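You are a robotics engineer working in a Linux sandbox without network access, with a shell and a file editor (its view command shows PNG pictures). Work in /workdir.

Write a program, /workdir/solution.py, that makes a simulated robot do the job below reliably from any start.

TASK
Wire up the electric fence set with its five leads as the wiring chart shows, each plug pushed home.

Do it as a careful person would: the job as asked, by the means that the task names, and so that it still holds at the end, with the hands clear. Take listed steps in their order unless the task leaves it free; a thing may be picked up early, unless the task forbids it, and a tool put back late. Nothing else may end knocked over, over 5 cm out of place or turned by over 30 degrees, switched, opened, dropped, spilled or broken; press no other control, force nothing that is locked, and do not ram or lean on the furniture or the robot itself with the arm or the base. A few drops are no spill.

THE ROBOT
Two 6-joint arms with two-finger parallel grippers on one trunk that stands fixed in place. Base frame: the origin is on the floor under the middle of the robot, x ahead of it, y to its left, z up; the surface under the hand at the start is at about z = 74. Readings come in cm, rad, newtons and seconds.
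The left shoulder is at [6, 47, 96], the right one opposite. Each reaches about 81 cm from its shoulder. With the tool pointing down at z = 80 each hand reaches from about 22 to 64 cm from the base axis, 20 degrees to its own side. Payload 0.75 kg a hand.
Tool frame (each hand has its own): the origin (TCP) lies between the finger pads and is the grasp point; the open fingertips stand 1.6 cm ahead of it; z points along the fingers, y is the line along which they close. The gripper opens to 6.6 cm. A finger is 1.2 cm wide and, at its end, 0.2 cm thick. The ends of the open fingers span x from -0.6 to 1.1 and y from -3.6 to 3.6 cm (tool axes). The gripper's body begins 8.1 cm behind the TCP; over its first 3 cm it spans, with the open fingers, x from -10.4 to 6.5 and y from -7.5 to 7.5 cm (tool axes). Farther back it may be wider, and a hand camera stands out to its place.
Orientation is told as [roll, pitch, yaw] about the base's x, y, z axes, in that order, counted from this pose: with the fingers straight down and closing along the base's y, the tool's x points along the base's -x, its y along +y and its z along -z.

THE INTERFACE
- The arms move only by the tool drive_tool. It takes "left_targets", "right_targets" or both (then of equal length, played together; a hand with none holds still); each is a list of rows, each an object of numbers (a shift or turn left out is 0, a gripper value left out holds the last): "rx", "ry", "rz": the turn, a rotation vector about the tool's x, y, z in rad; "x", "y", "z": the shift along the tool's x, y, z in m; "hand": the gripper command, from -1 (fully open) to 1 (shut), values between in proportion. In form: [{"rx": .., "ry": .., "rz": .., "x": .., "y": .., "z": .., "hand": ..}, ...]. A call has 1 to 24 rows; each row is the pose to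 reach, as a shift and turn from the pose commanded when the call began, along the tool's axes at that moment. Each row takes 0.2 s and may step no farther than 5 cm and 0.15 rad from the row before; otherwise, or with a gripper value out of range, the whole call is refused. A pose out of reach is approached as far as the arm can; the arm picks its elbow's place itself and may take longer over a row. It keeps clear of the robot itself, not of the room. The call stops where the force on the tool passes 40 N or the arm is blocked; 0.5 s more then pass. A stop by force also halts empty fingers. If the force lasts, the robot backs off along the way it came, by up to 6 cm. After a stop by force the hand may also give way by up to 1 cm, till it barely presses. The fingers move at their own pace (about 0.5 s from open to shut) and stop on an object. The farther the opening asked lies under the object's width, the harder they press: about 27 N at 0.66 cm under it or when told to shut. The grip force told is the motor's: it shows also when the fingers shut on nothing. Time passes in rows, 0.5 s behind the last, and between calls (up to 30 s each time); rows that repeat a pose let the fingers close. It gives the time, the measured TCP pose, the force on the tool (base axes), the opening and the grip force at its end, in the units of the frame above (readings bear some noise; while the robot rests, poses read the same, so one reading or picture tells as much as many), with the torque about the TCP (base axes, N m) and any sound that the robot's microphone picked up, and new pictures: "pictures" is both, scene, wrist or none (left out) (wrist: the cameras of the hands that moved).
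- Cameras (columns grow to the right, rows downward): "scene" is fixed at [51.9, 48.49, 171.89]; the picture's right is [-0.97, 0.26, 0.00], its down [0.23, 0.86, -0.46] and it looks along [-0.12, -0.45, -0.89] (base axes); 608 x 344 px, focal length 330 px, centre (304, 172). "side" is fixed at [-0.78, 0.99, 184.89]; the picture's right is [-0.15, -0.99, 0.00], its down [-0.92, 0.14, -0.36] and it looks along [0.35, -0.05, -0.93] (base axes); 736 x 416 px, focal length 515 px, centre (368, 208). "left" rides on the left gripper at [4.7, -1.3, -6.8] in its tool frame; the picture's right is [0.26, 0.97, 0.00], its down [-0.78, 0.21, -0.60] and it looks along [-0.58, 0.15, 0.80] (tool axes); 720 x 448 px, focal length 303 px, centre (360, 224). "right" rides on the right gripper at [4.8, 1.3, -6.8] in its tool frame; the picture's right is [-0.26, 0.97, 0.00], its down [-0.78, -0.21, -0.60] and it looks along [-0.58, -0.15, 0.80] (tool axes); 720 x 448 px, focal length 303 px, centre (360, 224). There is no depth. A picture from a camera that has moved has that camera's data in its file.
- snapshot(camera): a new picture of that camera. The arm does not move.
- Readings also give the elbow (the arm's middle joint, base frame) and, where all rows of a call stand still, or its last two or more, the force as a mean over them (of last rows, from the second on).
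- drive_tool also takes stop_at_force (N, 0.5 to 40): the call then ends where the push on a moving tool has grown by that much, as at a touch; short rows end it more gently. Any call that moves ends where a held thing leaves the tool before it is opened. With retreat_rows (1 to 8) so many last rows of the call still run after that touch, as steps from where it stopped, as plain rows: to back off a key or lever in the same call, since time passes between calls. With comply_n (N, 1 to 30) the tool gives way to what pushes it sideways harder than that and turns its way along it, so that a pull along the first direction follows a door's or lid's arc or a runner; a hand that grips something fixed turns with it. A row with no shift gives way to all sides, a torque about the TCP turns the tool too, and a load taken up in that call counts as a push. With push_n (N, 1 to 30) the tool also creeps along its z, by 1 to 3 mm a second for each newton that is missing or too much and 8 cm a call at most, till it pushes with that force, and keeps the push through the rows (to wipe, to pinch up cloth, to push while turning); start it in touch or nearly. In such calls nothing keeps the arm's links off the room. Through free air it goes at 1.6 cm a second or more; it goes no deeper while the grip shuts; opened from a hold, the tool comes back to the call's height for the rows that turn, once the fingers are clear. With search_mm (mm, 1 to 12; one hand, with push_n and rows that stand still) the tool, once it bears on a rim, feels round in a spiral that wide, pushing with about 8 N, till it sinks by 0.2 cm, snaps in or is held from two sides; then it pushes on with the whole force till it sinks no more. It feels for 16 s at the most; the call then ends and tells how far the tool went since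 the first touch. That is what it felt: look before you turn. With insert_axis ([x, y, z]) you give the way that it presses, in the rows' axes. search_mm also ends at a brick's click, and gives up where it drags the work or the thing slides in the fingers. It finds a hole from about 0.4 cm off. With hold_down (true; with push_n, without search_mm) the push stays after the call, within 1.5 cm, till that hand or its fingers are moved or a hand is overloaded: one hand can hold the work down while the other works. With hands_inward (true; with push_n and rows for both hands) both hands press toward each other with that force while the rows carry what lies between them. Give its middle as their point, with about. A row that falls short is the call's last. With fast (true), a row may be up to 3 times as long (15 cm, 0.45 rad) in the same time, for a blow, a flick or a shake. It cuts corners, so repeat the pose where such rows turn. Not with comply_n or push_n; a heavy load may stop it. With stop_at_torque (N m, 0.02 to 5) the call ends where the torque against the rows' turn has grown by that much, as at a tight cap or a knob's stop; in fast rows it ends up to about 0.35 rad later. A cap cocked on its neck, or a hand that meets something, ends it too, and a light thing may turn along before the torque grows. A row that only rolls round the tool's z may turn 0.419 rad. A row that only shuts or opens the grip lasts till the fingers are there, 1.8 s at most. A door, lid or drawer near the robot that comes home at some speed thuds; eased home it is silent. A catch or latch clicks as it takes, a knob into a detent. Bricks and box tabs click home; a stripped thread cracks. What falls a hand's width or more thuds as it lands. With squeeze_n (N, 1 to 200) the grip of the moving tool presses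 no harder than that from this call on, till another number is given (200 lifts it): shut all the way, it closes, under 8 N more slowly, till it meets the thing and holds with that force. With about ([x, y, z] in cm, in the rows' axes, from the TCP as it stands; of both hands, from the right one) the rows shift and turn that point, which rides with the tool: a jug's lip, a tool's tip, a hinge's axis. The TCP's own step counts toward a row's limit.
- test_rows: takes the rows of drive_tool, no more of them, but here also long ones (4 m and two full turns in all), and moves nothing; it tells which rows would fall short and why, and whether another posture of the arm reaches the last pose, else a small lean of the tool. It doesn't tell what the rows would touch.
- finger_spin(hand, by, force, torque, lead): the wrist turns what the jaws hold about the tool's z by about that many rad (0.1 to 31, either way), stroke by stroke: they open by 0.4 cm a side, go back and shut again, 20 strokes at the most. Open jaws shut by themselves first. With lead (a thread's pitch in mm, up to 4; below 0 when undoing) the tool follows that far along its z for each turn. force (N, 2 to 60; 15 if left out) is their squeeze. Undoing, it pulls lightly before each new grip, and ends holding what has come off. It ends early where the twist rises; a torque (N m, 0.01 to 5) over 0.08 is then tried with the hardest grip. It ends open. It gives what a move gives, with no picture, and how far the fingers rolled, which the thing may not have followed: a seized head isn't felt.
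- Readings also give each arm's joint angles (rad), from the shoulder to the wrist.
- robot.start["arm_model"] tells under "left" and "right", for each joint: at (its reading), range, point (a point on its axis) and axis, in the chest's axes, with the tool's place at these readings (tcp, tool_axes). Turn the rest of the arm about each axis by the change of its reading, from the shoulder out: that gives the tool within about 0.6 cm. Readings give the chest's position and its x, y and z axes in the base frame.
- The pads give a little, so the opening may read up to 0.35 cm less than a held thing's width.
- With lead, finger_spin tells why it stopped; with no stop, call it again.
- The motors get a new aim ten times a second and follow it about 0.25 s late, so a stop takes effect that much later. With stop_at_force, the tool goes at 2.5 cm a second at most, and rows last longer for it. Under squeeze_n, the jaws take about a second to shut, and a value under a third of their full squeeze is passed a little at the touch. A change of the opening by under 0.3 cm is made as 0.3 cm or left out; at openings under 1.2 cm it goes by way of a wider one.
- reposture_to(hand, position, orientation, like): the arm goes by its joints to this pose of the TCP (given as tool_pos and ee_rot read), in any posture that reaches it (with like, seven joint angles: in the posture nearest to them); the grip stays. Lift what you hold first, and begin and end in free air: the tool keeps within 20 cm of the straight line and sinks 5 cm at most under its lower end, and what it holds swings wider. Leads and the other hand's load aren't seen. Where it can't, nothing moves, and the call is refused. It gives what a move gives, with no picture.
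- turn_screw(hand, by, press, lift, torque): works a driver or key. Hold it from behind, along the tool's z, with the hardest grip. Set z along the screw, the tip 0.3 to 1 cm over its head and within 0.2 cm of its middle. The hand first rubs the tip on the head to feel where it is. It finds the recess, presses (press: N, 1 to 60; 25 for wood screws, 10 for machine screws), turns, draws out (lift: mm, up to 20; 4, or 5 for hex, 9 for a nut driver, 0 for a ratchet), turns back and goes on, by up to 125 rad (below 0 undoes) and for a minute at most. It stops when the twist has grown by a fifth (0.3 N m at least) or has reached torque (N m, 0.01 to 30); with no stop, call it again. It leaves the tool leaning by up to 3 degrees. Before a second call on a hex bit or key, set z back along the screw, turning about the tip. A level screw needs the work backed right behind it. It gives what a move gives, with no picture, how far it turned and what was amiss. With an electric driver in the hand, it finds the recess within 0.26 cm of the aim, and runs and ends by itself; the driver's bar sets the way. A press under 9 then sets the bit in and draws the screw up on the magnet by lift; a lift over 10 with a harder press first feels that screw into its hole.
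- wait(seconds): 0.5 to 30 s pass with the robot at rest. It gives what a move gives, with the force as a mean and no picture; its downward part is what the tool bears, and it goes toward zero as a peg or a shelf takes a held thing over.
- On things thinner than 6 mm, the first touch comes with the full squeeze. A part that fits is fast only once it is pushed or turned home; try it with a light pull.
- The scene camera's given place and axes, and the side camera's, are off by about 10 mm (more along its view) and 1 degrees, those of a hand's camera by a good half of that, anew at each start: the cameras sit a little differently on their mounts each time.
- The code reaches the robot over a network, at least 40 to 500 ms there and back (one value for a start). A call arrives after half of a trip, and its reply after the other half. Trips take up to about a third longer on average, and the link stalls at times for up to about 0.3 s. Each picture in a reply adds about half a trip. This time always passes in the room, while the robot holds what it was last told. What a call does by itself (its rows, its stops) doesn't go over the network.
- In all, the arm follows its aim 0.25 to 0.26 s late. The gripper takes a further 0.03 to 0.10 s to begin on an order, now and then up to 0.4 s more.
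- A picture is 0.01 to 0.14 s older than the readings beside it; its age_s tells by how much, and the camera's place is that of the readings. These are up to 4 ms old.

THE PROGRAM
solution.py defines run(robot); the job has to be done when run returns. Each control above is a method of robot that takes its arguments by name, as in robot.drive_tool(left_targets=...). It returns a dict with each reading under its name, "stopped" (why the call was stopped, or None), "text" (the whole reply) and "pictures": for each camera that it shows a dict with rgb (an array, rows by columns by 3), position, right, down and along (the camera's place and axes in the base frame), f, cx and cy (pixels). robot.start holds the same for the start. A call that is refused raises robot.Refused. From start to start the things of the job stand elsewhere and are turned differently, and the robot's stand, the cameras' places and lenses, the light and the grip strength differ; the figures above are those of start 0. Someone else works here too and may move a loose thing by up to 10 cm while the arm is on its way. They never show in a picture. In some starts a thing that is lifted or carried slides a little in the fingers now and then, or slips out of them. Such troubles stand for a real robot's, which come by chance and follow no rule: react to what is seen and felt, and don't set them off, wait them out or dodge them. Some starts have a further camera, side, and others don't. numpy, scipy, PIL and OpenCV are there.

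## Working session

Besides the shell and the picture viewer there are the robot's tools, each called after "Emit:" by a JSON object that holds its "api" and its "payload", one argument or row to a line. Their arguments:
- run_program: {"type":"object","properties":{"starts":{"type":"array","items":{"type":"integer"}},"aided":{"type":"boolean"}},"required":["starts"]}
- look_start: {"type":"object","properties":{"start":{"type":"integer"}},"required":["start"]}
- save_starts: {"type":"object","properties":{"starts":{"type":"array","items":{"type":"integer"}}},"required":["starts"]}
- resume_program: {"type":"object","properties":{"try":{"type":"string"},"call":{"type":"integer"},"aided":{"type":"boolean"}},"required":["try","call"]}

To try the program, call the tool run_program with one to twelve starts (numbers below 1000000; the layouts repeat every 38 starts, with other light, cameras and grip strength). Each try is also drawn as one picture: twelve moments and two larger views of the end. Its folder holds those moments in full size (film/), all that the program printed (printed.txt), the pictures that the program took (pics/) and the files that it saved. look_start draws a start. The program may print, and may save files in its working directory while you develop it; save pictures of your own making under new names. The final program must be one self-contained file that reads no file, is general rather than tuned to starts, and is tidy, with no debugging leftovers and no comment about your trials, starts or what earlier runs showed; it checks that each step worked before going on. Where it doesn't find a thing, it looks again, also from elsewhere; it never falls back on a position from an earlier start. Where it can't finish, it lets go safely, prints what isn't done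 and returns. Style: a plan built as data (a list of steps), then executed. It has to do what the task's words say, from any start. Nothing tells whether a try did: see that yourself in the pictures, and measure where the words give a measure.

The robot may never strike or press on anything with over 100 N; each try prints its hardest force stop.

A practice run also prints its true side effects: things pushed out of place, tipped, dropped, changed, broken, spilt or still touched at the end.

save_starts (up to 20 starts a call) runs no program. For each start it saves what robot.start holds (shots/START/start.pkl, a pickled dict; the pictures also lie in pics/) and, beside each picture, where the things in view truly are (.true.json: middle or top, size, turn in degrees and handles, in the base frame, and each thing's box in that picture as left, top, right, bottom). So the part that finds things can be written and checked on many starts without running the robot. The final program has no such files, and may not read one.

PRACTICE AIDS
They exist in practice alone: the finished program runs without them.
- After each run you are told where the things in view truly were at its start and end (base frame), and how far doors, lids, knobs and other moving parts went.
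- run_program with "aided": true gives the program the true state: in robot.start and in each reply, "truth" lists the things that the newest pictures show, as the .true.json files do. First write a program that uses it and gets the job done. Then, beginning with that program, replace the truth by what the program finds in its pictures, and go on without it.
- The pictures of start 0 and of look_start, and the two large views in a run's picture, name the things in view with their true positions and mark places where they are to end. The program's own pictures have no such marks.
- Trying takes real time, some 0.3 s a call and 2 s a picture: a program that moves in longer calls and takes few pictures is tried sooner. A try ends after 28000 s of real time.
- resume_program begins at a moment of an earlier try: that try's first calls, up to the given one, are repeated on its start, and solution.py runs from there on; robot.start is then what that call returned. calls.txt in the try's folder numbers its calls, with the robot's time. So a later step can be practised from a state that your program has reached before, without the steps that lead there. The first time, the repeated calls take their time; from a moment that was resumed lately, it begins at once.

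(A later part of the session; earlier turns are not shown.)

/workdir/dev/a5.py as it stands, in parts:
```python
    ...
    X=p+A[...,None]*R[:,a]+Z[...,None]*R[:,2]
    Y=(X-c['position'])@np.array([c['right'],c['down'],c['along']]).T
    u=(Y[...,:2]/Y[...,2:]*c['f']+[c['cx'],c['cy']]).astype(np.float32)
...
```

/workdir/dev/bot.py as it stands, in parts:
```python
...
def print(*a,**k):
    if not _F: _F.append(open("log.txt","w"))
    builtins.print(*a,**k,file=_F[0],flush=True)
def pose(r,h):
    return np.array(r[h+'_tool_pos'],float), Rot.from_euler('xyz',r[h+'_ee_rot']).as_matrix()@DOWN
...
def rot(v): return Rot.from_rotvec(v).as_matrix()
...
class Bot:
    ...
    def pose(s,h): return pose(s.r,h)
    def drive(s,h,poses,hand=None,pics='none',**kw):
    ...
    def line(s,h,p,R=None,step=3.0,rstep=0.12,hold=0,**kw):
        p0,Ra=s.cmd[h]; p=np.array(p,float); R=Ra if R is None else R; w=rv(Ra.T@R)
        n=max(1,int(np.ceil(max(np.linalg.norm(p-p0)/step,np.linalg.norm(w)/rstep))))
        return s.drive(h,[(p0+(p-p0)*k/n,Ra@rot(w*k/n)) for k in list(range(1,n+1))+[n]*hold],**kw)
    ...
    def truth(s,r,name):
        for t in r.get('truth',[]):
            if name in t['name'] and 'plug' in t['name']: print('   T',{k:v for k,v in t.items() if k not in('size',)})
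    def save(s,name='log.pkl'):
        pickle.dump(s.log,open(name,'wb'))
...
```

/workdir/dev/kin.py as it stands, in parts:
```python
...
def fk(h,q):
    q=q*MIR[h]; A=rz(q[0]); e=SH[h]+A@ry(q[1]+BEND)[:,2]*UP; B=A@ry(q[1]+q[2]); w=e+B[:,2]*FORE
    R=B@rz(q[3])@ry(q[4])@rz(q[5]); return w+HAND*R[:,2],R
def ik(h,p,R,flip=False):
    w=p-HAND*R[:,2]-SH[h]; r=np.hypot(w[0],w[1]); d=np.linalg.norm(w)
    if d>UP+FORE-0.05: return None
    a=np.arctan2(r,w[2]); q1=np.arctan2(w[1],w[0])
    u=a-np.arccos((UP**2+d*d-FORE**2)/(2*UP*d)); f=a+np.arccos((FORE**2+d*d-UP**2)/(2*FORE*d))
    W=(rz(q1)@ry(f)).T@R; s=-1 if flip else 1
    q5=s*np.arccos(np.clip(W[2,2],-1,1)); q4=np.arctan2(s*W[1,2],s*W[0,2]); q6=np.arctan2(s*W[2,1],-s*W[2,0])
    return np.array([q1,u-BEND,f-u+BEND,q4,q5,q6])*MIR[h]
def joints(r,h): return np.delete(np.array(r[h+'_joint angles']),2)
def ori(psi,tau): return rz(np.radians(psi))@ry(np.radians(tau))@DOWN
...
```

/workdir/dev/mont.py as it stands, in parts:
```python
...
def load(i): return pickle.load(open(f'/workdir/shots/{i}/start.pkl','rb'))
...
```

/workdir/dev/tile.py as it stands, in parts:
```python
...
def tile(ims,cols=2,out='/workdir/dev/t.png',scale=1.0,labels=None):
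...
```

View /workdir/dev/t.png

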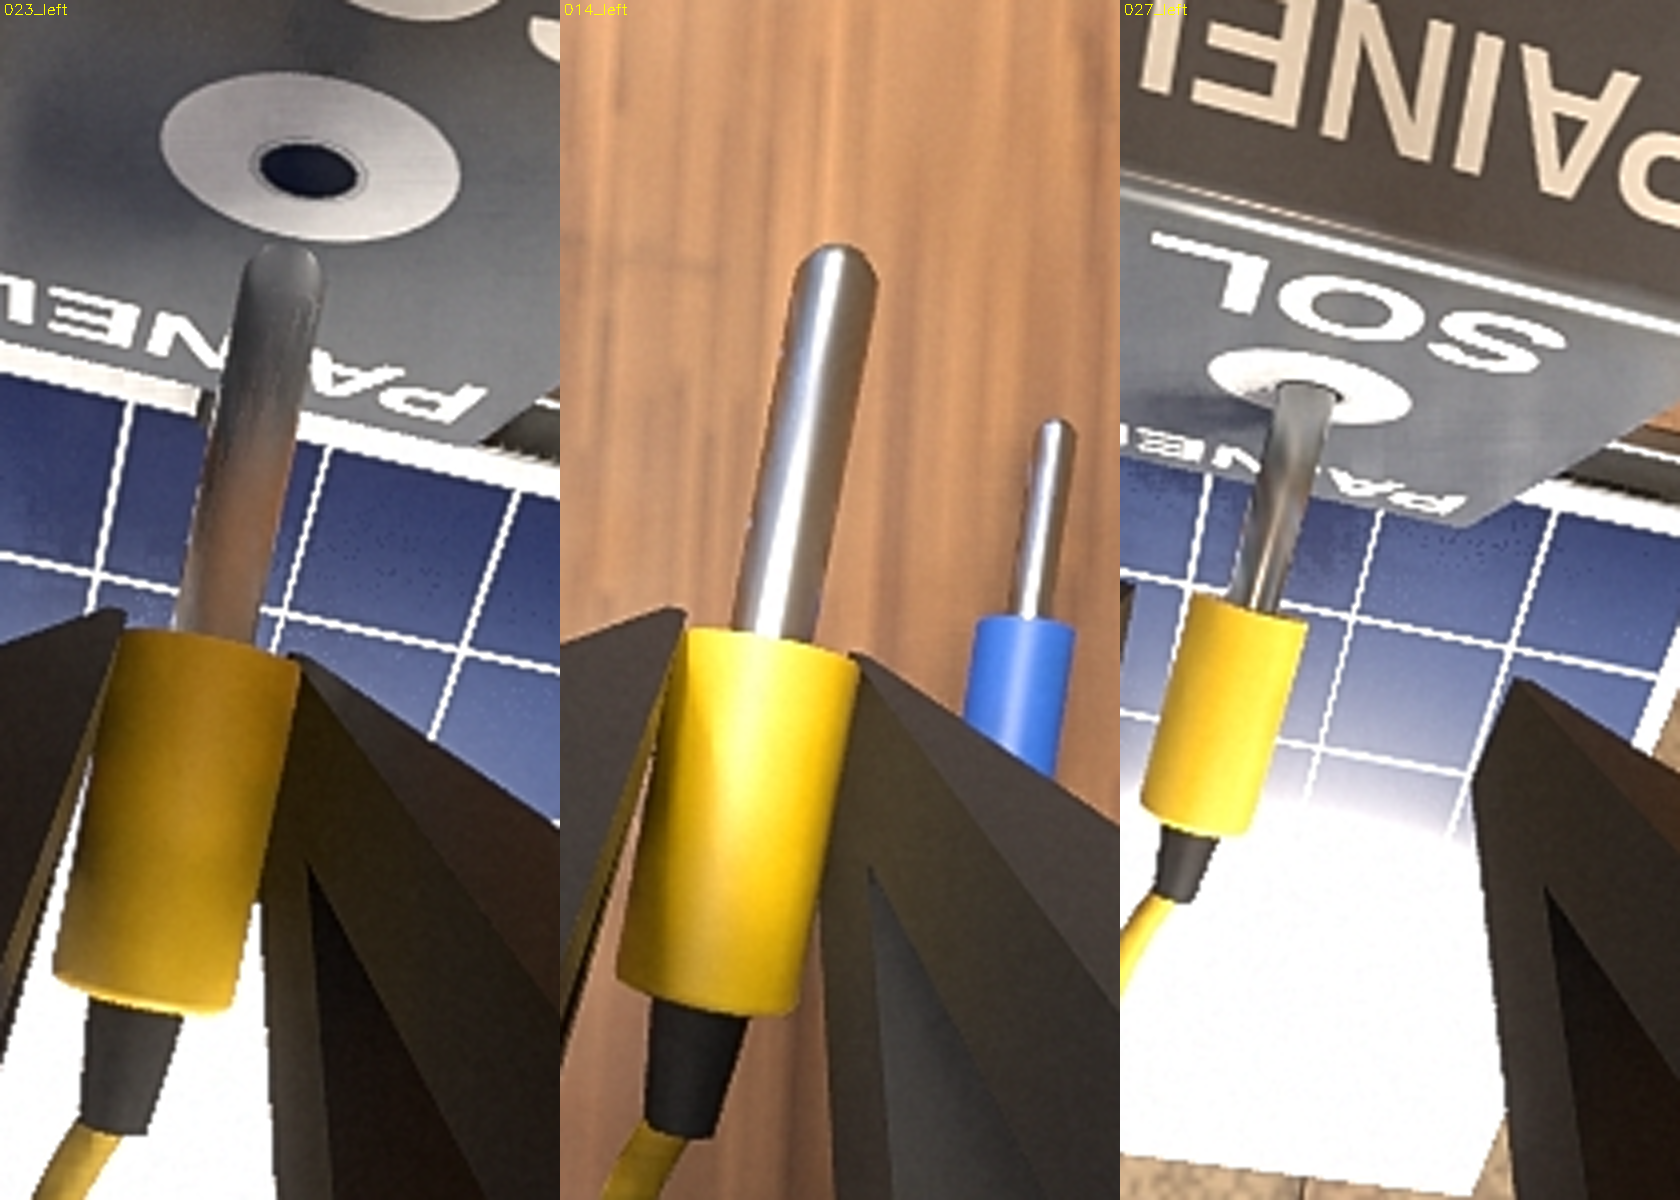

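```bash
cd /workdir; cat > dev/vis0.py <<'E'
import numpy as np, cv2
from scipy.spatial.transform import Rotation as Rot
def unit(v): return v/np.linalg.norm(v,axis=-1,keepdims=True)
def dot(a,b): return (a*b).sum(-1,keepdims=True)
class View:
    def __init__(s,pic):
        s.rgb=pic['rgb']; s.p=np.array(pic['position'],float); s.f=pic['f']; s.c=np.array([pic['cx'],pic['cy']])-0.5
        s.R=Rot.from_matrix(np.array([pic['right'],pic['down'],pic['along']],float).T).as_matrix()
        s.img=cv2.GaussianBlur(s.rgb.astype(np.float32),(0,0),0.7)
    def proj(s,X):
        Y=(X-s.p)@s.R; return Y[...,:2]/Y[...,2:]*s.f+s.c
    def ray(s,u): 
        u=np.asarray(u,float); return unit(np.concatenate([(u-s.c)/s.f,np.ones(u.shape[:-1]+(1,))],-1))@s.R.T
    def outline(s,X,T):
        u=s.proj(X); t=unit(s.proj(X+0.01*T)-u); return u,np.stack([t[...,1],-t[...,0]],-1)
    def sample(s,img,u):
        v=u.reshape(-1,u.shape[-2],2).astype(np.float32)
        return cv2.remap(img,v[...,0],v[...,1],cv2.INTER_LINEAR,borderMode=cv2.BORDER_REPLICATE).reshape(u.shape[:-1]+img.shape[2:])
    def edges(s,u,n,reach):
        d=np.arange(-reach-1,reach+1.01,0.25); P=s.sample(s.img,u[:,None]+d[None,:,None]*n[:,None])
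        g=np.linalg.norm(P[:,4:]-P[:,:-4],axis=2); d=d[2:-2]
        peak=(g[:,1:-1]>=g[:,2:])&(g[:,1:-1]>g[:,:-2])
        sc=np.sqrt(g[:,1:-1])*peak*np.exp(-0.5*(d[1:-1]/reach)**2); k=sc.argmax(1)+1; i=np.arange(len(u))
        k2=np.clip(k,2,len(d)-3); a,b,c=g[i,k2-2],g[i,k2],g[i,k2+2]
        off=d[k2]+0.5*np.clip(0.5*(a-c)/np.minimum(a-2*b+c,-1e-3),-1,1)
        return off,g[i,k]*(sc.max(1)>0)
DIM=dict(rp=0.3175,Lp=3.0,rb=0.7,Lb=2.7,Lk=1.0,k0=0.4,k1=0.27)
def plug_model(F,a,cam,D=DIM):
    e=cam-F; h=dot(e,a); v=e-h*a; dist=np.linalg.norm(v,axis=-1,keepdims=True); v=v/dist; w=np.cross(a,v); X=[];T=[];part=[]
    def side(s,r,k,slope=0):
        for sg in(-1,1):
            for si,ri in zip(s,np.broadcast_to(r,len(s))):
                c=ri/dist; X.append(F+si*a+ri*(c*v+sg*np.sqrt(1-c*c)*w)); T.append(sg*a+slope*w); part.append(k)
    def arc(s,r,facing,k,ph):
        for f in ph:
            c=np.where(facing,-np.cos(f),np.cos(f)); X.append(F+s*a+r*(c*v+np.sin(f)*w)); T.append(-np.sin(f)*np.where(facing,-1,1)*v+np.cos(f)*w); part.append(k)
    side(np.linspace(0.15,D['Lp']-D['rp']-0.1,20),D['rp'],0)
    side(np.linspace(-0.15,-D['Lb']+0.15,20),D['rb'],1)
    t=np.linspace(0.2,0.85,6); side(-D['Lb']-t*D['Lk'],D['k0']+t*(D['k1']-D['k0']),2,(D['k0']-D['k1'])/D['Lk'])
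    arc(0,D['rb'],h>0,3,np.linspace(-1,1,12)); arc(-D['Lb'],D['rb'],h<-D['Lb'],4,np.linspace(-1,1,12))
    arc(-D['Lb']-D['Lk'],D['k1'],h<-D['Lb']-D['Lk'],5,np.linspace(-0.7,0.7,5))
    C=F+(D['Lp']-D['rp'])*a; up=unit(np.cross(unit(cam-C),w)); up=up*np.sign(dot(up,a))
    for b in np.linspace(-1.1,1.1,9):
        X.append(C+D['rp']*(np.cos(b)*up+np.sin(b)*w)); T.append(-np.sin(b)*up+np.cos(b)*w); part.append(6)
    return np.stack(X,-2),np.stack(T,-2),np.array(part)
RING=dict(Ro=1.15,Rd=0.36,dz=0.0)
def ring_model(C,n,D=RING):
    e1=unit(np.cross(n,[0,1,0.])); e2=np.cross(n,e1); X=[];T=[];part=[]
    for k,(r,z,m) in enumerate([(D['Ro'],0,64),(D['Rd'],D['dz'],24)]):
        for f in np.arange(m)*2*np.pi/m:
            X.append(C+z*n+r*(np.cos(f)*e1+np.sin(f)*e2)); T.append(-np.sin(f)*e1+np.cos(f)*e2); part.append(k)
    return np.stack(X,-2),np.stack(T,-2),np.array(part)
def turn(a,d):
    e1=unit(np.cross(a,[0.13,0.5,0.86] if abs(a[2])<0.7 else [0,1,0.])); e2=np.cross(a,e1); return unit(a+d[0]*e1+d[1]*e2)
def fit(views,model,x,sig,reaches=(6,4,3,2,2,1.5,1.5)):
    """model(x) -> list of (X,T) per view"""
    x0=x.copy()
    for reach in reaches:
        M=model(x); U=[v.outline(*m[:2]) for v,m in zip(views,M)]; E=[v.edges(u,n,reach) for v,(u,n) in zip(views,U)]
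        off=np.concatenate([e[0] for e in E]); g=np.concatenate([e[1] for e in E])
        J=np.array([np.concatenate([((v.proj(m[0])-u)*n).sum(1) for v,m,(u,n) in zip(views,model(x+1e-4*d),U)])/1e-4 for d in np.eye(len(x))]).T
        dx=np.zeros(len(x))
        for it in range(6):
            r=off-J@dx; w=(g*g/(g*g+100))/(1+(r/(reach/4))**2)**(1 if it<2 else 2)/0.4**2
            H=J.T@(w[:,None]*J)+np.diag(1/sig**2); dx=np.linalg.solve(H,J.T@(w*off)-(x-x0)/sig**2)
        x=x+dx
    return x,np.linalg.inv(H),off-J@dx,g,w
def draw(v,pts,box=None,k=4):
    if box is None:
        u=np.vstack(pts); box=[max(0,int(u[:,0].min())-20),max(0,int(u[:,1].min())-15),int(u[:,0].max())+20,int(u[:,1].max())+15]
    im=cv2.resize(v.rgb[box[1]:box[3],box[0]:box[2]],None,fx=k,fy=k,interpolation=cv2.INTER_CUBIC)
    for u in np.vstack(pts): cv2.circle(im,tuple(np.round(((u-box[:2]+0.5)*k-0.5)*4).astype(int).tolist()),5,(255,0,255),-1,cv2.LINE_AA,2)
    return im
E
cat > dev/b2.py <<'E'
import sys; sys.path.insert(0,'/workdir/dev')
from vis0 import *; import pickle; from tile import tile
np.set_printoptions(precision=3,suppress=True,linewidth=200)
L=pickle.load(open('runs/005_start0/log.pkl','rb'))
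items=[]
def tri(v,us,ss):
    from scipy.optimize import least_squares
    def res(x):
        a=unit(x[3:]); return np.r_[(v.proj(x[:3]+np.array(ss)[:,None]*a)-us).ravel(),np.linalg.norm(x[3:])-1]
    F=v.p+9*v.ray(us[1]); a=unit(v.ray(us[0])-v.ray(us[2])); x=least_squares(res,np.r_[F,a]).x; return x[:3],unit(x[3:])
pics=[r['pictures']['left'] for h,r,c in L if 'left' in r.get('pictures',{})]
print(len(pics))
us={1:[[(363,94),(352,162),(344,226)],[(462,55),(450,120),(441,183)]],2:[[(371,103),(359,174),(351,244)],[(474,61),(462,130),(453,196)]],3:[[(394,80),(376,172),(361,261)],[(524,28),(508,114),(496,197)]],6:[[(389,71),(373,169),(357,258)]]}
for k,uu in us.items():
    v=View(pics[k])
    for u in uu: items.append((v,*tri(v,np.array(u,float),[3,0,-2.7])))
keys=['rp','Lp','Lb','Lk','k0','k1']
def model(x):
    D=dict(DIM,**dict(zip(keys,x[:6]))); return [plug_model(F+x[6+5*i:9+5*i],turn(a,x[9+5*i:11+5*i]),v.p,D) for i,(v,F,a) in enumerate(items)]
x=np.r_[[DIM[k] for k in keys],np.zeros(5*len(items))]
x,C,r,g,w=fit([i[0] for i in items],model,x,np.r_[[0.2]*6,[2,2,2,.3,.3]*len(items)],(8,6,5,4,3,3,2,2,2,1.5,1.5,1.5))
print(dict(zip(keys,x[:6].round(3))),np.sqrt(np.diag(C))[:6],np.median(abs(r)))
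for i,(v,F,a) in enumerate(items): print(F+x[6+5*i:9+5*i],turn(a,x[9+5*i:11+5*i]),v.p)
tile([draw(v,[v.proj(m[0])]) for (v,_,_),m in zip(items,model(x))],7,scale=0.8)
E
python dev/b2.py
```

```text
9
{'rp': np.float64(0.315), 'Lp': np.float64(3.018), 'Lb': np.float64(2.645), 'Lk': np.float64(1.053), 'k0': np.float64(0.404), 'k1': np.float64(0.273)} [0.002 0.024 0.006 0.009 0.006 0.006] 0.19931800651121423
[41.491 36.459 74.162] [0.113 0.993 0.019] [39.95 34.7  87.25]
[45.76  38.656 74.249] [0.076 0.997 0.005] [39.95 34.7  87.25]
[41.531 36.445 74.176] [0.158 0.987 0.004] [39.83 34.96 86.43]
[45.719 38.651 74.35 ] [0.075 0.997 0.006] [39.83 34.96 86.43]
[41.375 36.529 74.284] [0.113 0.994 0.01 ] [39.62 35.15 83.68]
[45.619 38.718 74.405] [ 0.076  0.997 -0.003] [39.62 35.15 83.68]
[41.017 36.614 82.201] [0.109 0.993 0.054] [39.66 35.09 91.24]
```

View /workdir/dev/t.png

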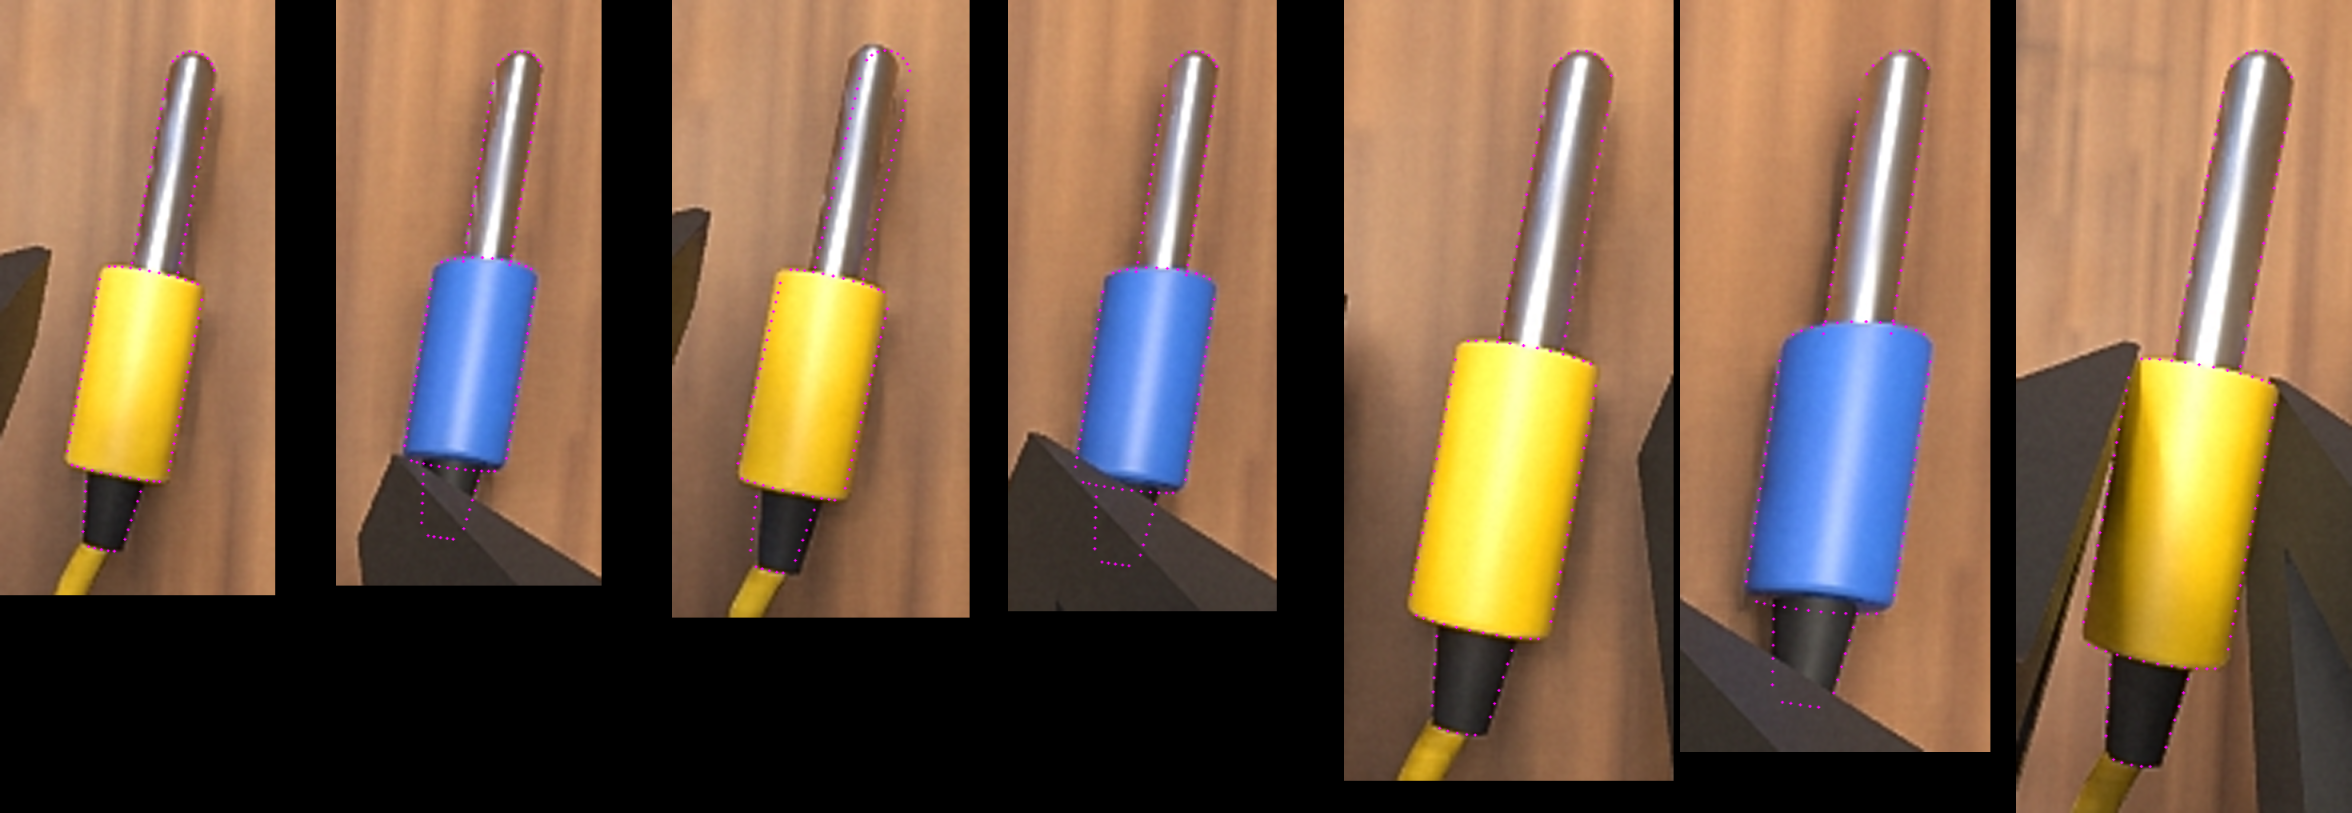

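```bash
cd /workdir; cat > dev/b3.py <<'E'
import sys; sys.path.insert(0,'/workdir/dev')
from vis0 import *; import pickle; from tile import tile
np.set_printoptions(precision=3,suppress=True,linewidth=200)
DIM.update(Lp=2.98,Lb=2.6,Lk=1.02,rb=0.688,rp=0.31,k0=0.4,k1=0.27)
def score(v,X,T,blur):
    if not hasattr(v,'G'): v.G={}
    if blur not in v.G:
        gx,gy=[cv2.Sobel(v.img,-1,*d)/8 for d in((1,0),(0,1))]
        S=np.dstack([(gx*gx).sum(2),(gx*gy).sum(2),(gy*gy).sum(2)]); m=S[...,0]+S[...,2]; S/=(m+64)[...,None]
        v.G[blur]=cv2.GaussianBlur(S,(0,0),blur)
    u,n=v.outline(X,T); S=v.sample(v.G[blur],u)
    return (S[...,0]-S[...,2])*(n[...,0]**2-n[...,1]**2)+4*S[...,1]*n[...,0]*n[...,1]
items=[]
for run in ['005','006','010']:
    L=pickle.load(open(f'runs/{run}_start0/log.pkl','rb'))
    for i,(h,r,c) in enumerate(L):
        if 'left' not in r.get('pictures',{}) or r['left_ee_rot'][1]>-0.7: continue
        if run=='010' and i>8: continue
        v=View(r['pictures']['left']); rng=np.random.default_rng(0)
        C=np.array([49.9,27.35,79.6])+rng.normal(0,1,(6000,3))*[0.8,0.6,0.3]; n=np.array([0,0,1.])
        for b,sg in((2,0.1),(1,0.05),(1,0.02)):
            X,T,_=ring_model(C,np.tile(n,(len(C),1))); s=score(v,X,T,b).mean(1); k=np.argsort(-s)[:20]; best=C[k[0]]; C=C[k].repeat(50,0)+rng.normal(0,sg,(1000,3))
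        if s.max()<0.2: continue
        items.append((v,best,run,i,r))
        x,Cv,rr,g,w=fit([v],lambda x:[ring_model(best+x[:3],turn(n,x[3:5]),dict(Ro=1.15,Rd=x[5],dz=x[6]))],np.r_[np.zeros(5),0.36,0],np.array([1,1,1,.1,.1,.05,.05]),(4,3,2,2,1.5,1.5))
        print(run,i,round(s.max(),2),best+x[:3],np.degrees(turn(n,x[3:5])[:2]),x[5:],np.sqrt(np.diag(Cv)),v.p,np.median(abs(rr)).round(2))
        items[-1]=draw(v,[v.proj(ring_model(best+x[:3],turn(n,x[3:5]),dict(Ro=1.15,Rd=x[5],dz=x[6]))[0])])
tile(items,4,scale=0.8)
E
python dev/b3.py
```

```text
005 13 0.53 [49.542 27.044 79.433] [0.18  1.025] [0.384 0.044] [0.078 0.008 0.056 0.008 0.009 0.008 0.011] [34.99 26.18 90.  ] 0.17
006 0 0.2 [50.279 27.336 79.065] [6.241 1.931] [ 0.362 -0.001] [0.097 0.021 0.08  0.012 0.007 0.038 0.045] [41.12 26.03 86.11] 0.51
006 1 0.51 [49.449 27.267 79.576] [1.255 1.733] [0.382 0.043] [0.028 0.006 0.019 0.006 0.005 0.004 0.007] [41.07 26.02 85.53] 0.16
006 2 0.5 [49.519 27.394 79.63 ] [1.437 1.417] [0.38  0.031] [0.021 0.005 0.008 0.003 0.002 0.005 0.005] [41.69 25.72 82.76] 0.12
006 3 0.54 [49.504 27.394 79.643] [1.387 1.469] [0.385 0.034] [0.021 0.005 0.008 0.003 0.002 0.005 0.004] [41.67 25.72 82.76] 0.12
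006 4 0.6 [49.526 27.467 79.497] [1.096 1.388] [0.391 0.033] [0.069 0.009 0.023 0.005 0.004 0.009 0.007] [35.76 25.86 84.06] 0.12
010 0 0.8 [49.497 27.315 79.556] [1.526 1.448] [0.38 0.04] [0.027 0.005 0.016 0.003 0.003 0.004 0.004] [40.22 25.88 84.84] 0.11
010 2 0.61 [49.521 27.299 79.613] [1.325 1.368] [0.375 0.035] [0.026 0.005 0.013 0.003 0.003 0.005 0.005] [40.4  25.8  84.29] 0.12
010 3 0.61 [49.52  27.385 79.564] [1.47  1.374] [0.383 0.039] [0.024 0.005 0.011 0.003 0.003 0.005 0.005] [40.97 25.79 83.6 ] 0.12
010 6 0.44 [49.524 27.348 79.62 ] [1.35  1.353] [0.347 0.015] [0.031 0.006 0.015 0.004 0.003 0.008 0.012] [39.86 25.71 84.31] 0.13
010 7 0.5 [49.509 27.374 79.552] [1.634 1.4  ] [0.385 0.036] [0.024 0.006 0.012 0.003 0.003 0.006 0.005] [40.75 25.59 83.64] 0.14
```

View /workdir/dev/t.png

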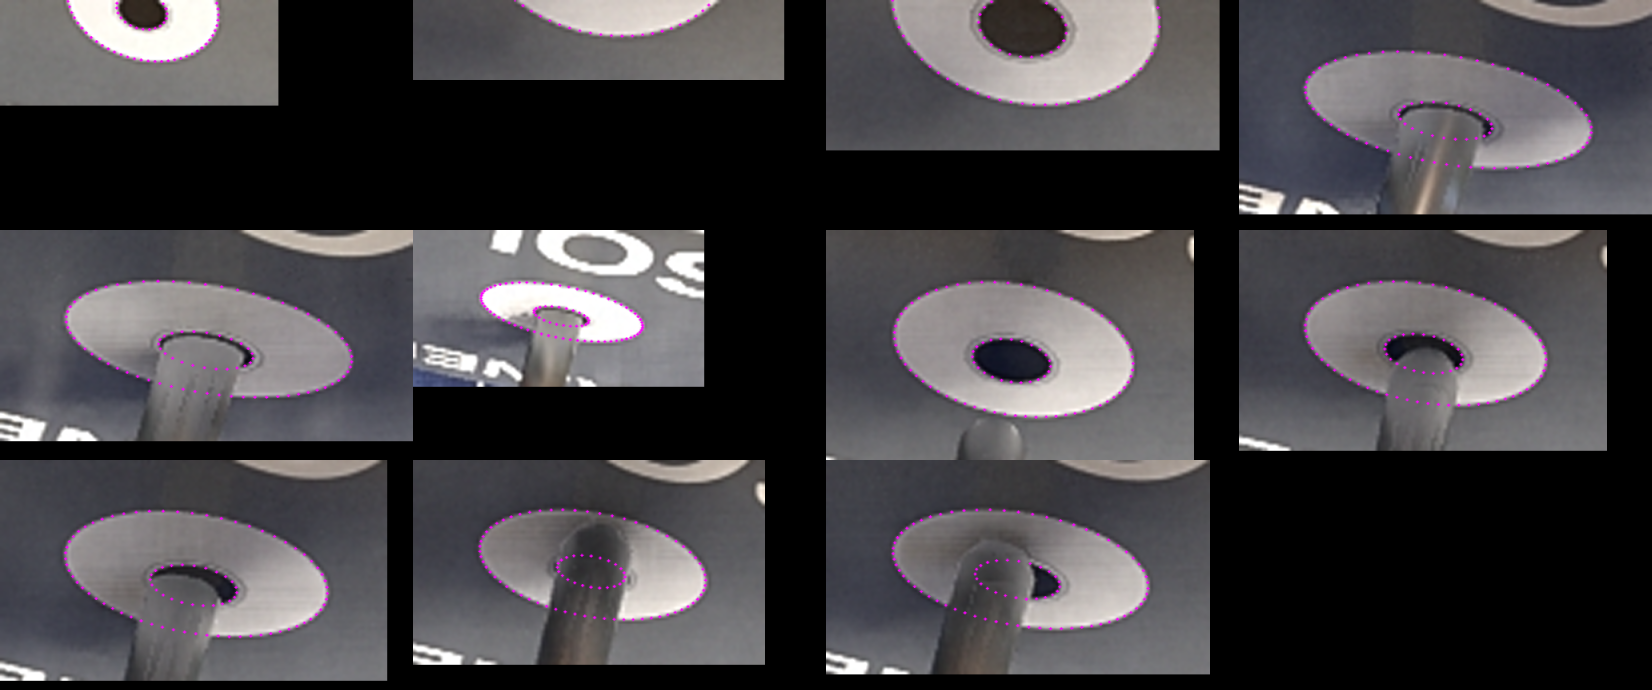

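```bash
cd /workdir; cat >> dev/vis0.py <<'E'
DIM.update(Lp=2.98,Lb=2.6,Lk=1.02,rb=0.688,rp=0.31,k0=0.4,k1=0.27); RING.update(Rd=0.382,dz=0.036)
def score(v,X,T,blur):
    if not hasattr(v,'G'): v.G={}
    if blur not in v.G:
        gx,gy=[cv2.Sobel(v.img,-1,*d)/8 for d in((1,0),(0,1))]
        S=np.dstack([(gx*gx).sum(2),(gx*gy).sum(2),(gy*gy).sum(2)]); m=S[...,0]+S[...,2]; S/=(m+64)[...,None]
        v.G[blur]=cv2.GaussianBlur(S,(0,0),blur)
    u,n=v.outline(X,T); S=v.sample(v.G[blur],u)
    return (S[...,0]-S[...,2])*(n[...,0]**2-n[...,1]**2)+4*S[...,1]*n[...,0]*n[...,1]
def cem(f,sig,n=1500,blurs=(3,2,2,1.5,1,1,0.7),seed=0):
    rng=np.random.default_rng(seed); x=rng.normal(0,1,(3*n,len(sig)))*sig
    for b in blurs:
        s=f(x,b)-0.004*((x/sig)**2).sum(1); k=np.argsort(-s)[:n//25]; top=x[k]
        x=top.repeat(25,0); x=x+0.5*(top[rng.integers(len(top),size=len(x))]-top[rng.integers(len(top),size=len(x))])*rng.random((len(x),1))+rng.normal(0,0.02,x.shape)*sig; x[0]=top[0]
    return top[0],s.max()
def find_ring(v,C,n,sig):
    d,s=cem(lambda x,b:score(v,*ring_model(C+x,np.tile(n,(len(x),1)))[:2],b).mean(1),np.array(sig),600)
    x,Cv,*_=fit([v],lambda x:[ring_model(C+d+x[:3],turn(n,x[3:5]))],np.zeros(5),np.array([1,1,1,.1,.1]),(4,3,2,2,1.5,1.5))
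    C,n=C+d+x[:3],turn(n,x[3:5]); return C,n,score(v,*ring_model(C,n)[:2],0.7).mean()
def find_held(v,F,a,y,sig=(0.2,0.3,0.15,0.15,0.03),seeds=2):
    nrm=unit(np.cross(y,a)); y=np.cross(a,nrm)
    def par(x): return F+x[...,0:1]*a+x[...,1:2]*nrm+x[...,2:3]*y, unit(a+x[...,3:4]*nrm+x[...,4:5]*y)
    best=None
    for seed in range(seeds):
        d,s=cem(lambda x,b:score(v,*plug_model(*par(x),v.p)[:2],b).mean(1),np.array(sig),seed=seed)
        x,Cv,r,g,w=fit([v],lambda x:[plug_model(*par(x),v.p)],d,np.array(sig),(3,2,2,1.5,1.5))
        s=score(v,*plug_model(*par(x),v.p)[:2],0.7).mean()
        if best is None or s>best[2]: best=(*par(x),s,np.sqrt(np.diag(Cv)))
    return best
E
cat > dev/b4.py <<'E'
import sys; sys.path.insert(0,'/workdir/dev')
from vis0 import *; import pickle,time; from tile import tile; from bot import pose
np.set_printoptions(precision=2,suppress=True,linewidth=200)
items=[]
for run in ['010','006']:
    L=pickle.load(open(f'runs/{run}_start0/log.pkl','rb'))
    Ft,at=np.array([1.3,0,1.7]),np.array([np.sin(0.96),0,np.cos(0.96)])
    for i,(h,r,c) in enumerate(L):
        if 'left' not in r.get('pictures',{}) or r['left_gripper_width']>2: continue
        if run=='010' and i>12: continue
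        v=View(r['pictures']['left']); p,R=pose(r,'left'); t=time.time()
        C,n,s=find_ring(v,np.array([49.5,27.35,79.6]),np.array([0.025,0.025,1]),[0.2]*3)
        F,a,sp,sd=find_held(v,p+R@Ft,R@at,R[:,1]); Ft,at=R.T@(F-p),R.T@a
        e1=unit(np.cross([0,1,0],n)); B=np.array([e1,np.cross(n,e1),n])
        print(run,i,'%.2f %.2f'%(s,sp),'tip',B@(F+a*DIM['Lp']-C)*10,'tilt',np.degrees(B@a)[:2],'inhand',Ft,np.degrees([np.arctan2(at[0],at[2]),at[1]]),sd*10,'Fz',r['left_wrist_force'][2],'%.1f'%(time.time()-t))
        items.append(draw(v,[v.proj(ring_model(C,n)[0]),v.proj(plug_model(F,a,v.p)[0])],k=3))
tile(items,7,scale=0.7)
E
python dev/b4.py
```

```text
010 0 0.93 0.73 tip [-6.21 -1.09  8.54] tilt [-1.07  0.82] inhand [0.91 0.08 1.33] [57.59 -1.06] [0.03 0.11 0.02 0.04 0.01] Fz 2.6 0.7
010 2 0.75 0.73 tip [-3.8  -0.02  1.81] tilt [-0.34  1.02] inhand [0.88 0.06 1.36] [56.2  -0.87] [0.03 0.1  0.03 0.04 0.01] Fz -4.2 0.6
010 3 0.75 0.69 tip [-1.53 -0.88  0.03] tilt [-6.9   2.26] inhand [0.85 0.13 1.27] [65.42  0.75] [0.06 0.16 0.03 0.07 0.02] Fz 15.1 0.6
010 6 0.52 0.74 tip [-12.37  -2.01   1.62] tilt [-5.36  1.02] inhand [0.86 0.09 1.26] [60.93 -0.35] [0.03 0.11 0.03 0.04 0.01] Fz -3.6 0.7
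010 7 0.63 0.63 tip [-6.   -3.15  1.4 ] tilt [-12.05   1.95] inhand [0.78 0.11 1.29] [70.68  0.61] [0.09 0.29 0.04 0.09 0.02] Fz 14.5 0.6
010 10 0.65 0.67 tip [-15.39   1.17   4.8 ] tilt [-16.     1.54] inhand [0.88 0.09 1.12] [72.14  0.28] [0.07 0.13 0.03 0.08 0.02] Fz -4.6 0.6
010 11 0.59 0.64 tip [-13.52   0.36   1.22] tilt [-22.24   1.4 ] inhand [0.83 0.12 0.99] [80.87  0.16] [0.06 0.19 0.04 0.09 0.02] Fz 13.4 0.6
006 0 0.19 0.72 tip [ 3.92  1.78 22.02] tilt [ 2.51 -0.88] inhand [0.87 0.09 1.38] [56.41 -0.74] [0.03 0.1  0.03 0.03 0.01] Fz 2.6 0.6
006 1 0.61 0.74 tip [ 3.88  0.41 16.15] tilt [0.63 0.29] inhand [0.86 0.11 1.35] [56.38 -0.89] [0.03 0.1  0.03 0.03 0.01] Fz 1.7 0.6
006 2 0.66 0.55 tip [-3.31 -0.21 -3.6 ] tilt [-21.84   2.38] inhand [0.72 0.11 1.06] [81.49  0.82] [0.09 0.22 0.05 0.1  0.02] Fz 3.1 0.7
```

View /workdir/dev/t.png

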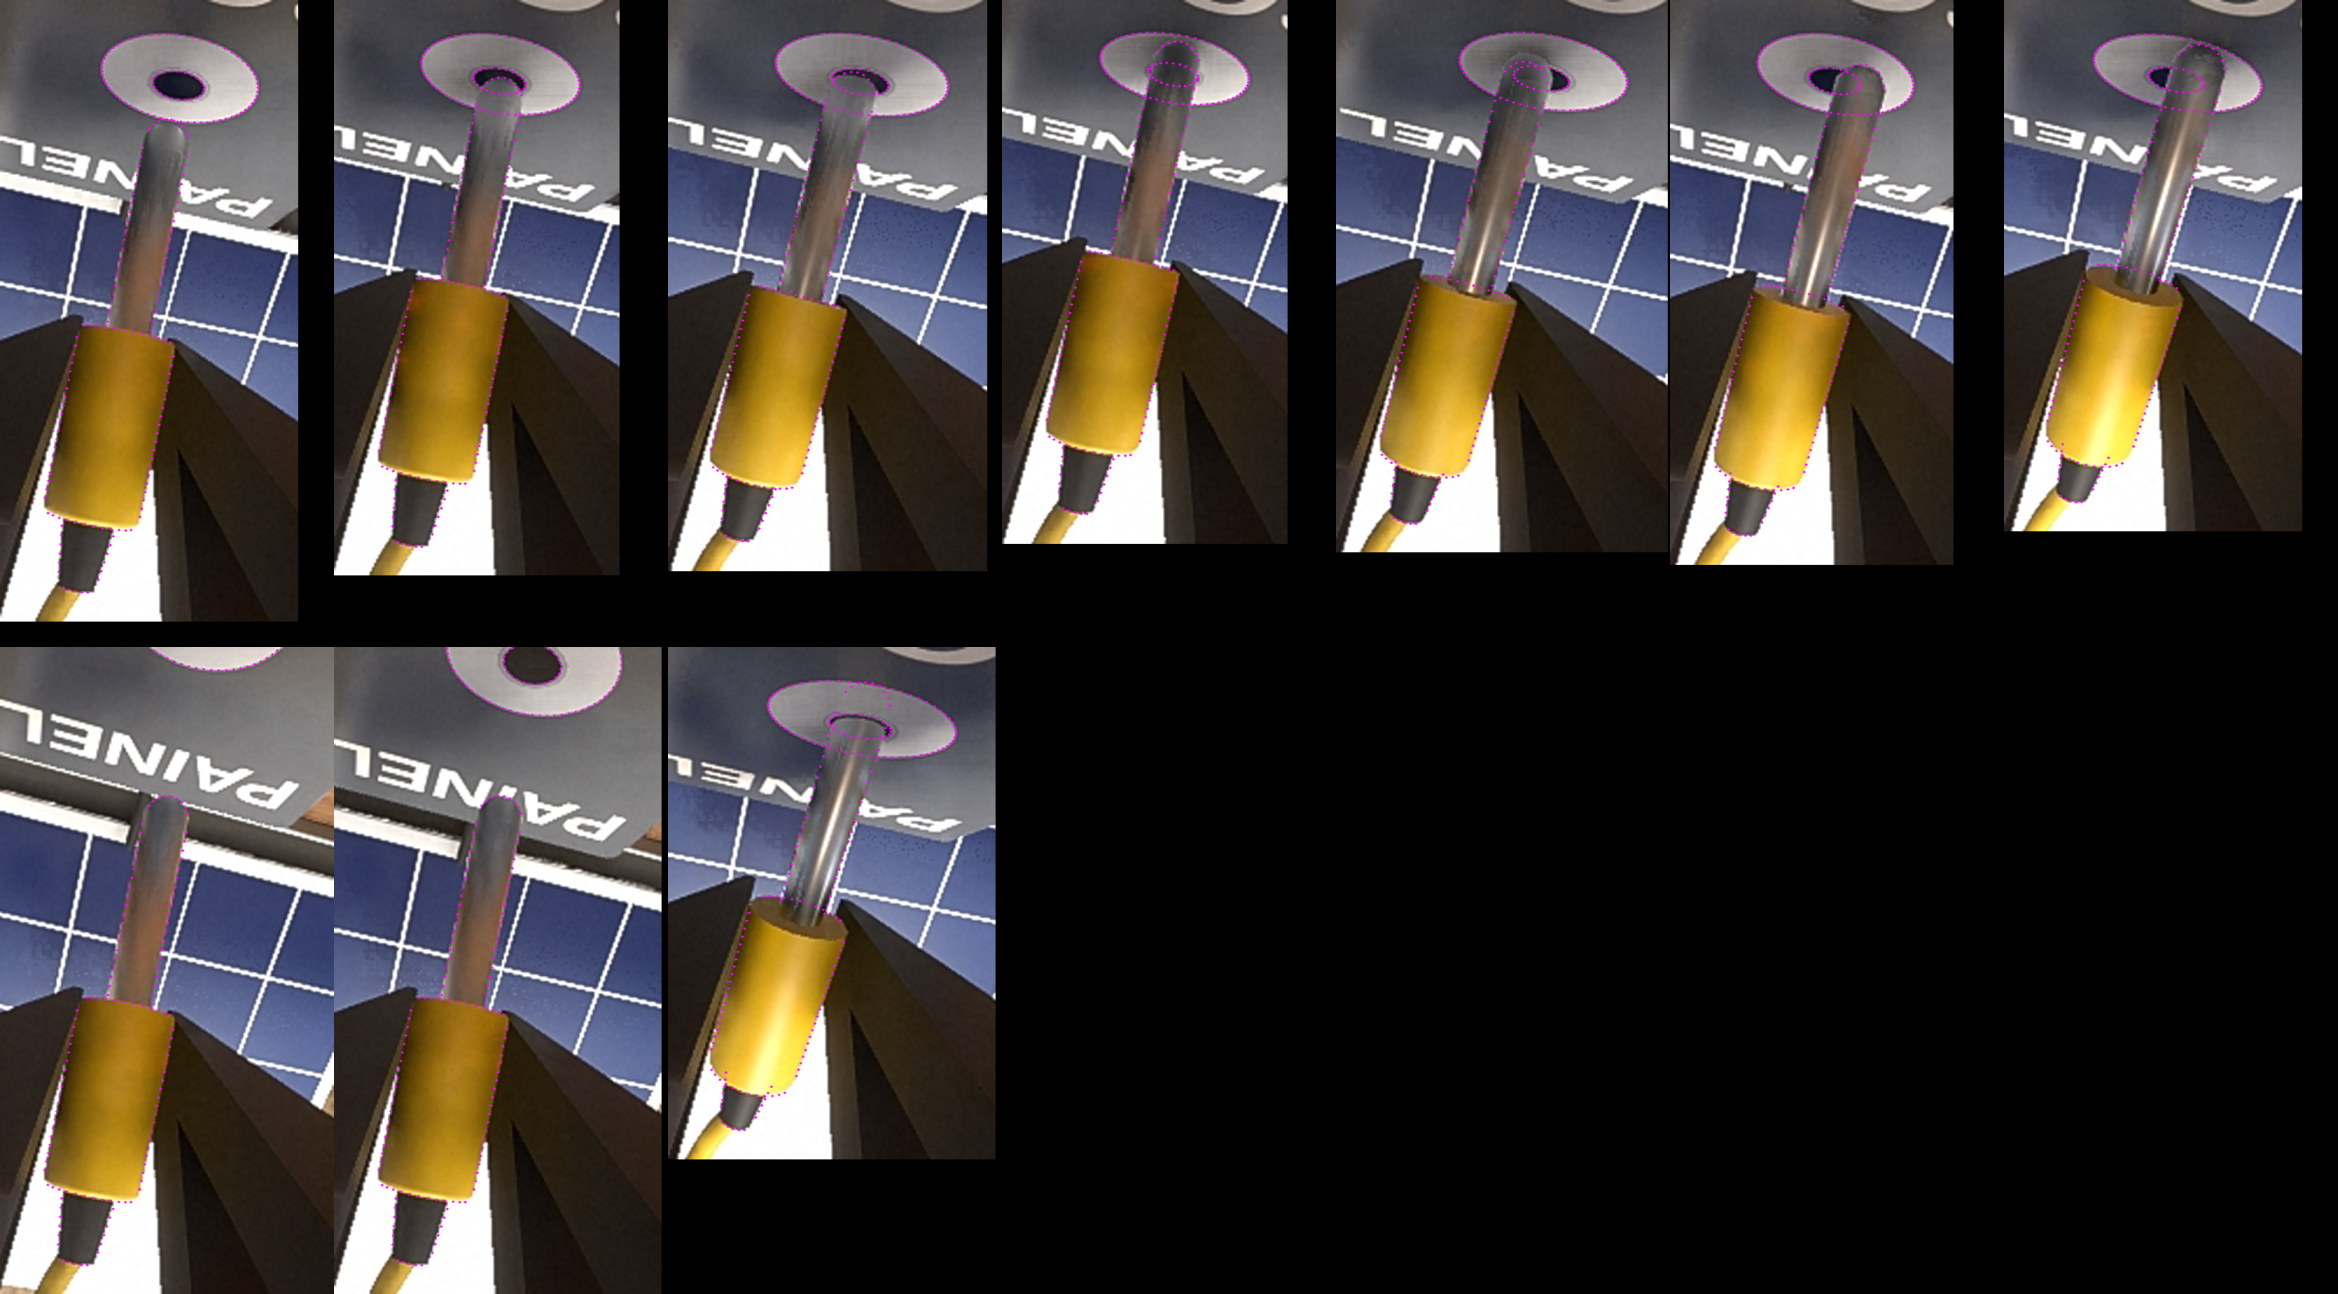

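```bash
cd /workdir; cat > dev/fine.py <<'E'
from bot import *
from vis0 import *
DIM.update(Lp=3.03,Lb=2.645,Lk=1.04,rb=0.7,rp=0.315)
class Fine:
    def __init__(s,b,h):
        s.b=b; s.h=h; s.fl=joints(b.r,h)[4]<0
        s.lag=np.array([[2,14,7,3,4,0],[-2,-22,-9,-3,-4,0]])*1e-3
    def q(s): return ik(s.h,*s.b.pose(s.h),s.fl)
    def go(s,p,R,learn=True,n=1,extra=0,**kw):
        b,h=s.b,s.h; q=s.q(); g=ik(h,p,R,s.fl); d=g-q; cur=ik(h,*b.cmd[h],s.fl)-q
        k=np.clip(abs(d)/np.array([.7,.7,.7,3,2,3])*1e3,0,1); side=(d<0).astype(int); lag=s.lag[side,range(6)]
        use=k*lag+(1-k)*np.clip(cur,s.lag[1],s.lag[0])
        r=b.drive(h,[fk(h,q+d*i/n+use+extra) for i in list(range(1,n+1))],**kw); e=g-s.q()
        if learn: s.lag[side,range(6)]+=k*e*np.array([.4,.5,.4,.15,.2,0])
        print('      d',d*1e3,'e',e*1e3,'perr',(b.pose(h)[0]-p)*10,'lag',s.lag.ravel()*1e3)
        return r
E
cat > solution.py <<'E'
import sys; sys.path.insert(0,'/workdir/dev')
from fine import *
def run(robot):
    b=Bot(robot); h='left'; R=ori(0,-55); b.cmd[h]=(np.array([49.71,27.72,88.25]),R)
    b.line(h,[47.7,27.3,84.4],R,step=1.5)
    for k in range(8): b.line(h,[47.7,27.3,84.4],R)
    f=Fine(b,h); S=dict(C=np.array([49.5,27.35,79.6]),n=np.array([.025,.025,1]),F=np.array([.87,.09,1.4]),a=np.array([np.sin(.98),0,np.cos(.98)]))
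    def see(r):
        v=View(r['pictures'][h]); p,R=pose(r,h)
        C,n,s=find_ring(v,S['C'],S['n'],[0.2]*3); F,a,sp,sd=find_held(v,p+R@S['F'],R@S['a'],R[:,1],seeds=1)
        S.update(C=C,n=n,F=R.T@(F-p),a=R.T@a); e1=unit(np.cross([0,1,0],n)); B=np.array([e1,np.cross(n,e1),n])
        tip=B@(F+a*DIM['Lp']-C)
        print('   SEE %.2f %.2f'%(s,sp),'tip',tip*10,'tilt',np.degrees(B@a)[:2],'inhand',S['F'],np.degrees([np.arctan2(S['a'][0],S['a'][2]),S['a'][1]]),'C',C); b.truth(r,'yellow')
        return tip
    def aim(z,level=True):
        p,R=b.pose(h); a=R@S['a']; T=rot(np.cross(a,-S['n'])) if level else np.eye(3); R=T@R
        return S['C']+z*S['n']-R@(S['F']+S['a']*DIM['Lp']),R
    see(b.line(h,*b.cmd[h],pics='wrist'))
    for z,pic in [(0.7,0),(0.55,1),(0.4,0),(0.3,0),(0.2,1),(0.05,1),(-0.1,1),(-0.25,1),(-0.4,1)]:
        r=f.go(*aim(z),learn=z>0.1,pics='wrist' if pic else 'none')
        if pic: tip=see(r)
    b.save()
E
```

```text
(no output)
```

Emit:
{"api": "resume_program", "payload": {
  "try": "005_start0",
  "call": 16,
  "aided": true
}}

```text
start 0: the program ran to its end; ended at 47 s after 19 calls; force stops 0; side effects: fence yellow lead a is still touched; picture: runs/012_start0/film.png
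truly, at the start (base frame, cm): yellow lead middle [39.0, 19.0, 74.3]; yellow jack plug middle [41.3, 36.5, 74.7], turned 172.0 degrees; yellow jack plug middle [36.7, 1.5, 74.7], turned 172.0 degrees; blue lead middle [43.2, 21.0, 74.3]; blue jack plug middle [45.6, 38.7, 74.7], turned 174.0 degrees; blue jack plug middle [42.0, 3.4, 74.7], turned 174.0 degrees; black lead middle [29.2, -7.1, 74.3]; black jack plug middle [29.1, 7.1, 74.7], turned -180.0 degrees; black jack plug middle [29.3, -21.3, 74.7], turned -180.0 degrees; red lead middle [25.7, -21.3, 74.3]; red jack plug middle [22.8, -3.8, 74.7], turned -171.0 degrees; red jack plug middle [28.6, -38.7, 74.7], turned -171.0 degrees; green lead middle [42.4, -37.1, 74.3]; green jack plug middle [42.1, -19.4, 74.7], turned -179.0 degrees; green jack plug middle [42.7, -54.8, 74.7], turned -179.0 degrees; wiring chart middle [75.1, -20.2, 87.4], turned -91.0 degrees
truly, at the end (base frame, cm): yellow lead middle [47.1, 18.5, 83.5]; yellow jack plug middle [50.3, 27.4, 83.5], turned -80.0 degrees; yellow jack plug middle [38.9, 7.4, 74.7], turned 107.0 degrees; blue lead middle [43.2, 21.0, 74.3]; blue jack plug middle [45.6, 38.7, 74.7], turned 174.0 degrees; blue jack plug middle [42.0, 3.4, 74.7], turned 174.0 degrees; black lead middle [29.2, -7.1, 74.3]; black jack plug middle [29.1, 7.1, 74.7], turned -180.0 degrees; black jack plug middle [29.3, -21.3, 74.7], turned -180.0 degrees; red lead middle [25.7, -21.3, 74.3]; red jack plug middle [22.8, -3.8, 74.7], turned -171.0 degrees; red jack plug middle [28.6, -38.7, 74.7], turned -171.0 degrees; green lead middle [42.4, -37.1, 74.3]; green jack plug middle [42.1, -19.4, 74.7], turned -179.0 degrees; green jack plug middle [42.7, -54.8, 74.7], turned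 -179.0 degrees; wiring chart middle [75.1, -20.2, 87.4], turned -91.0 degrees
```

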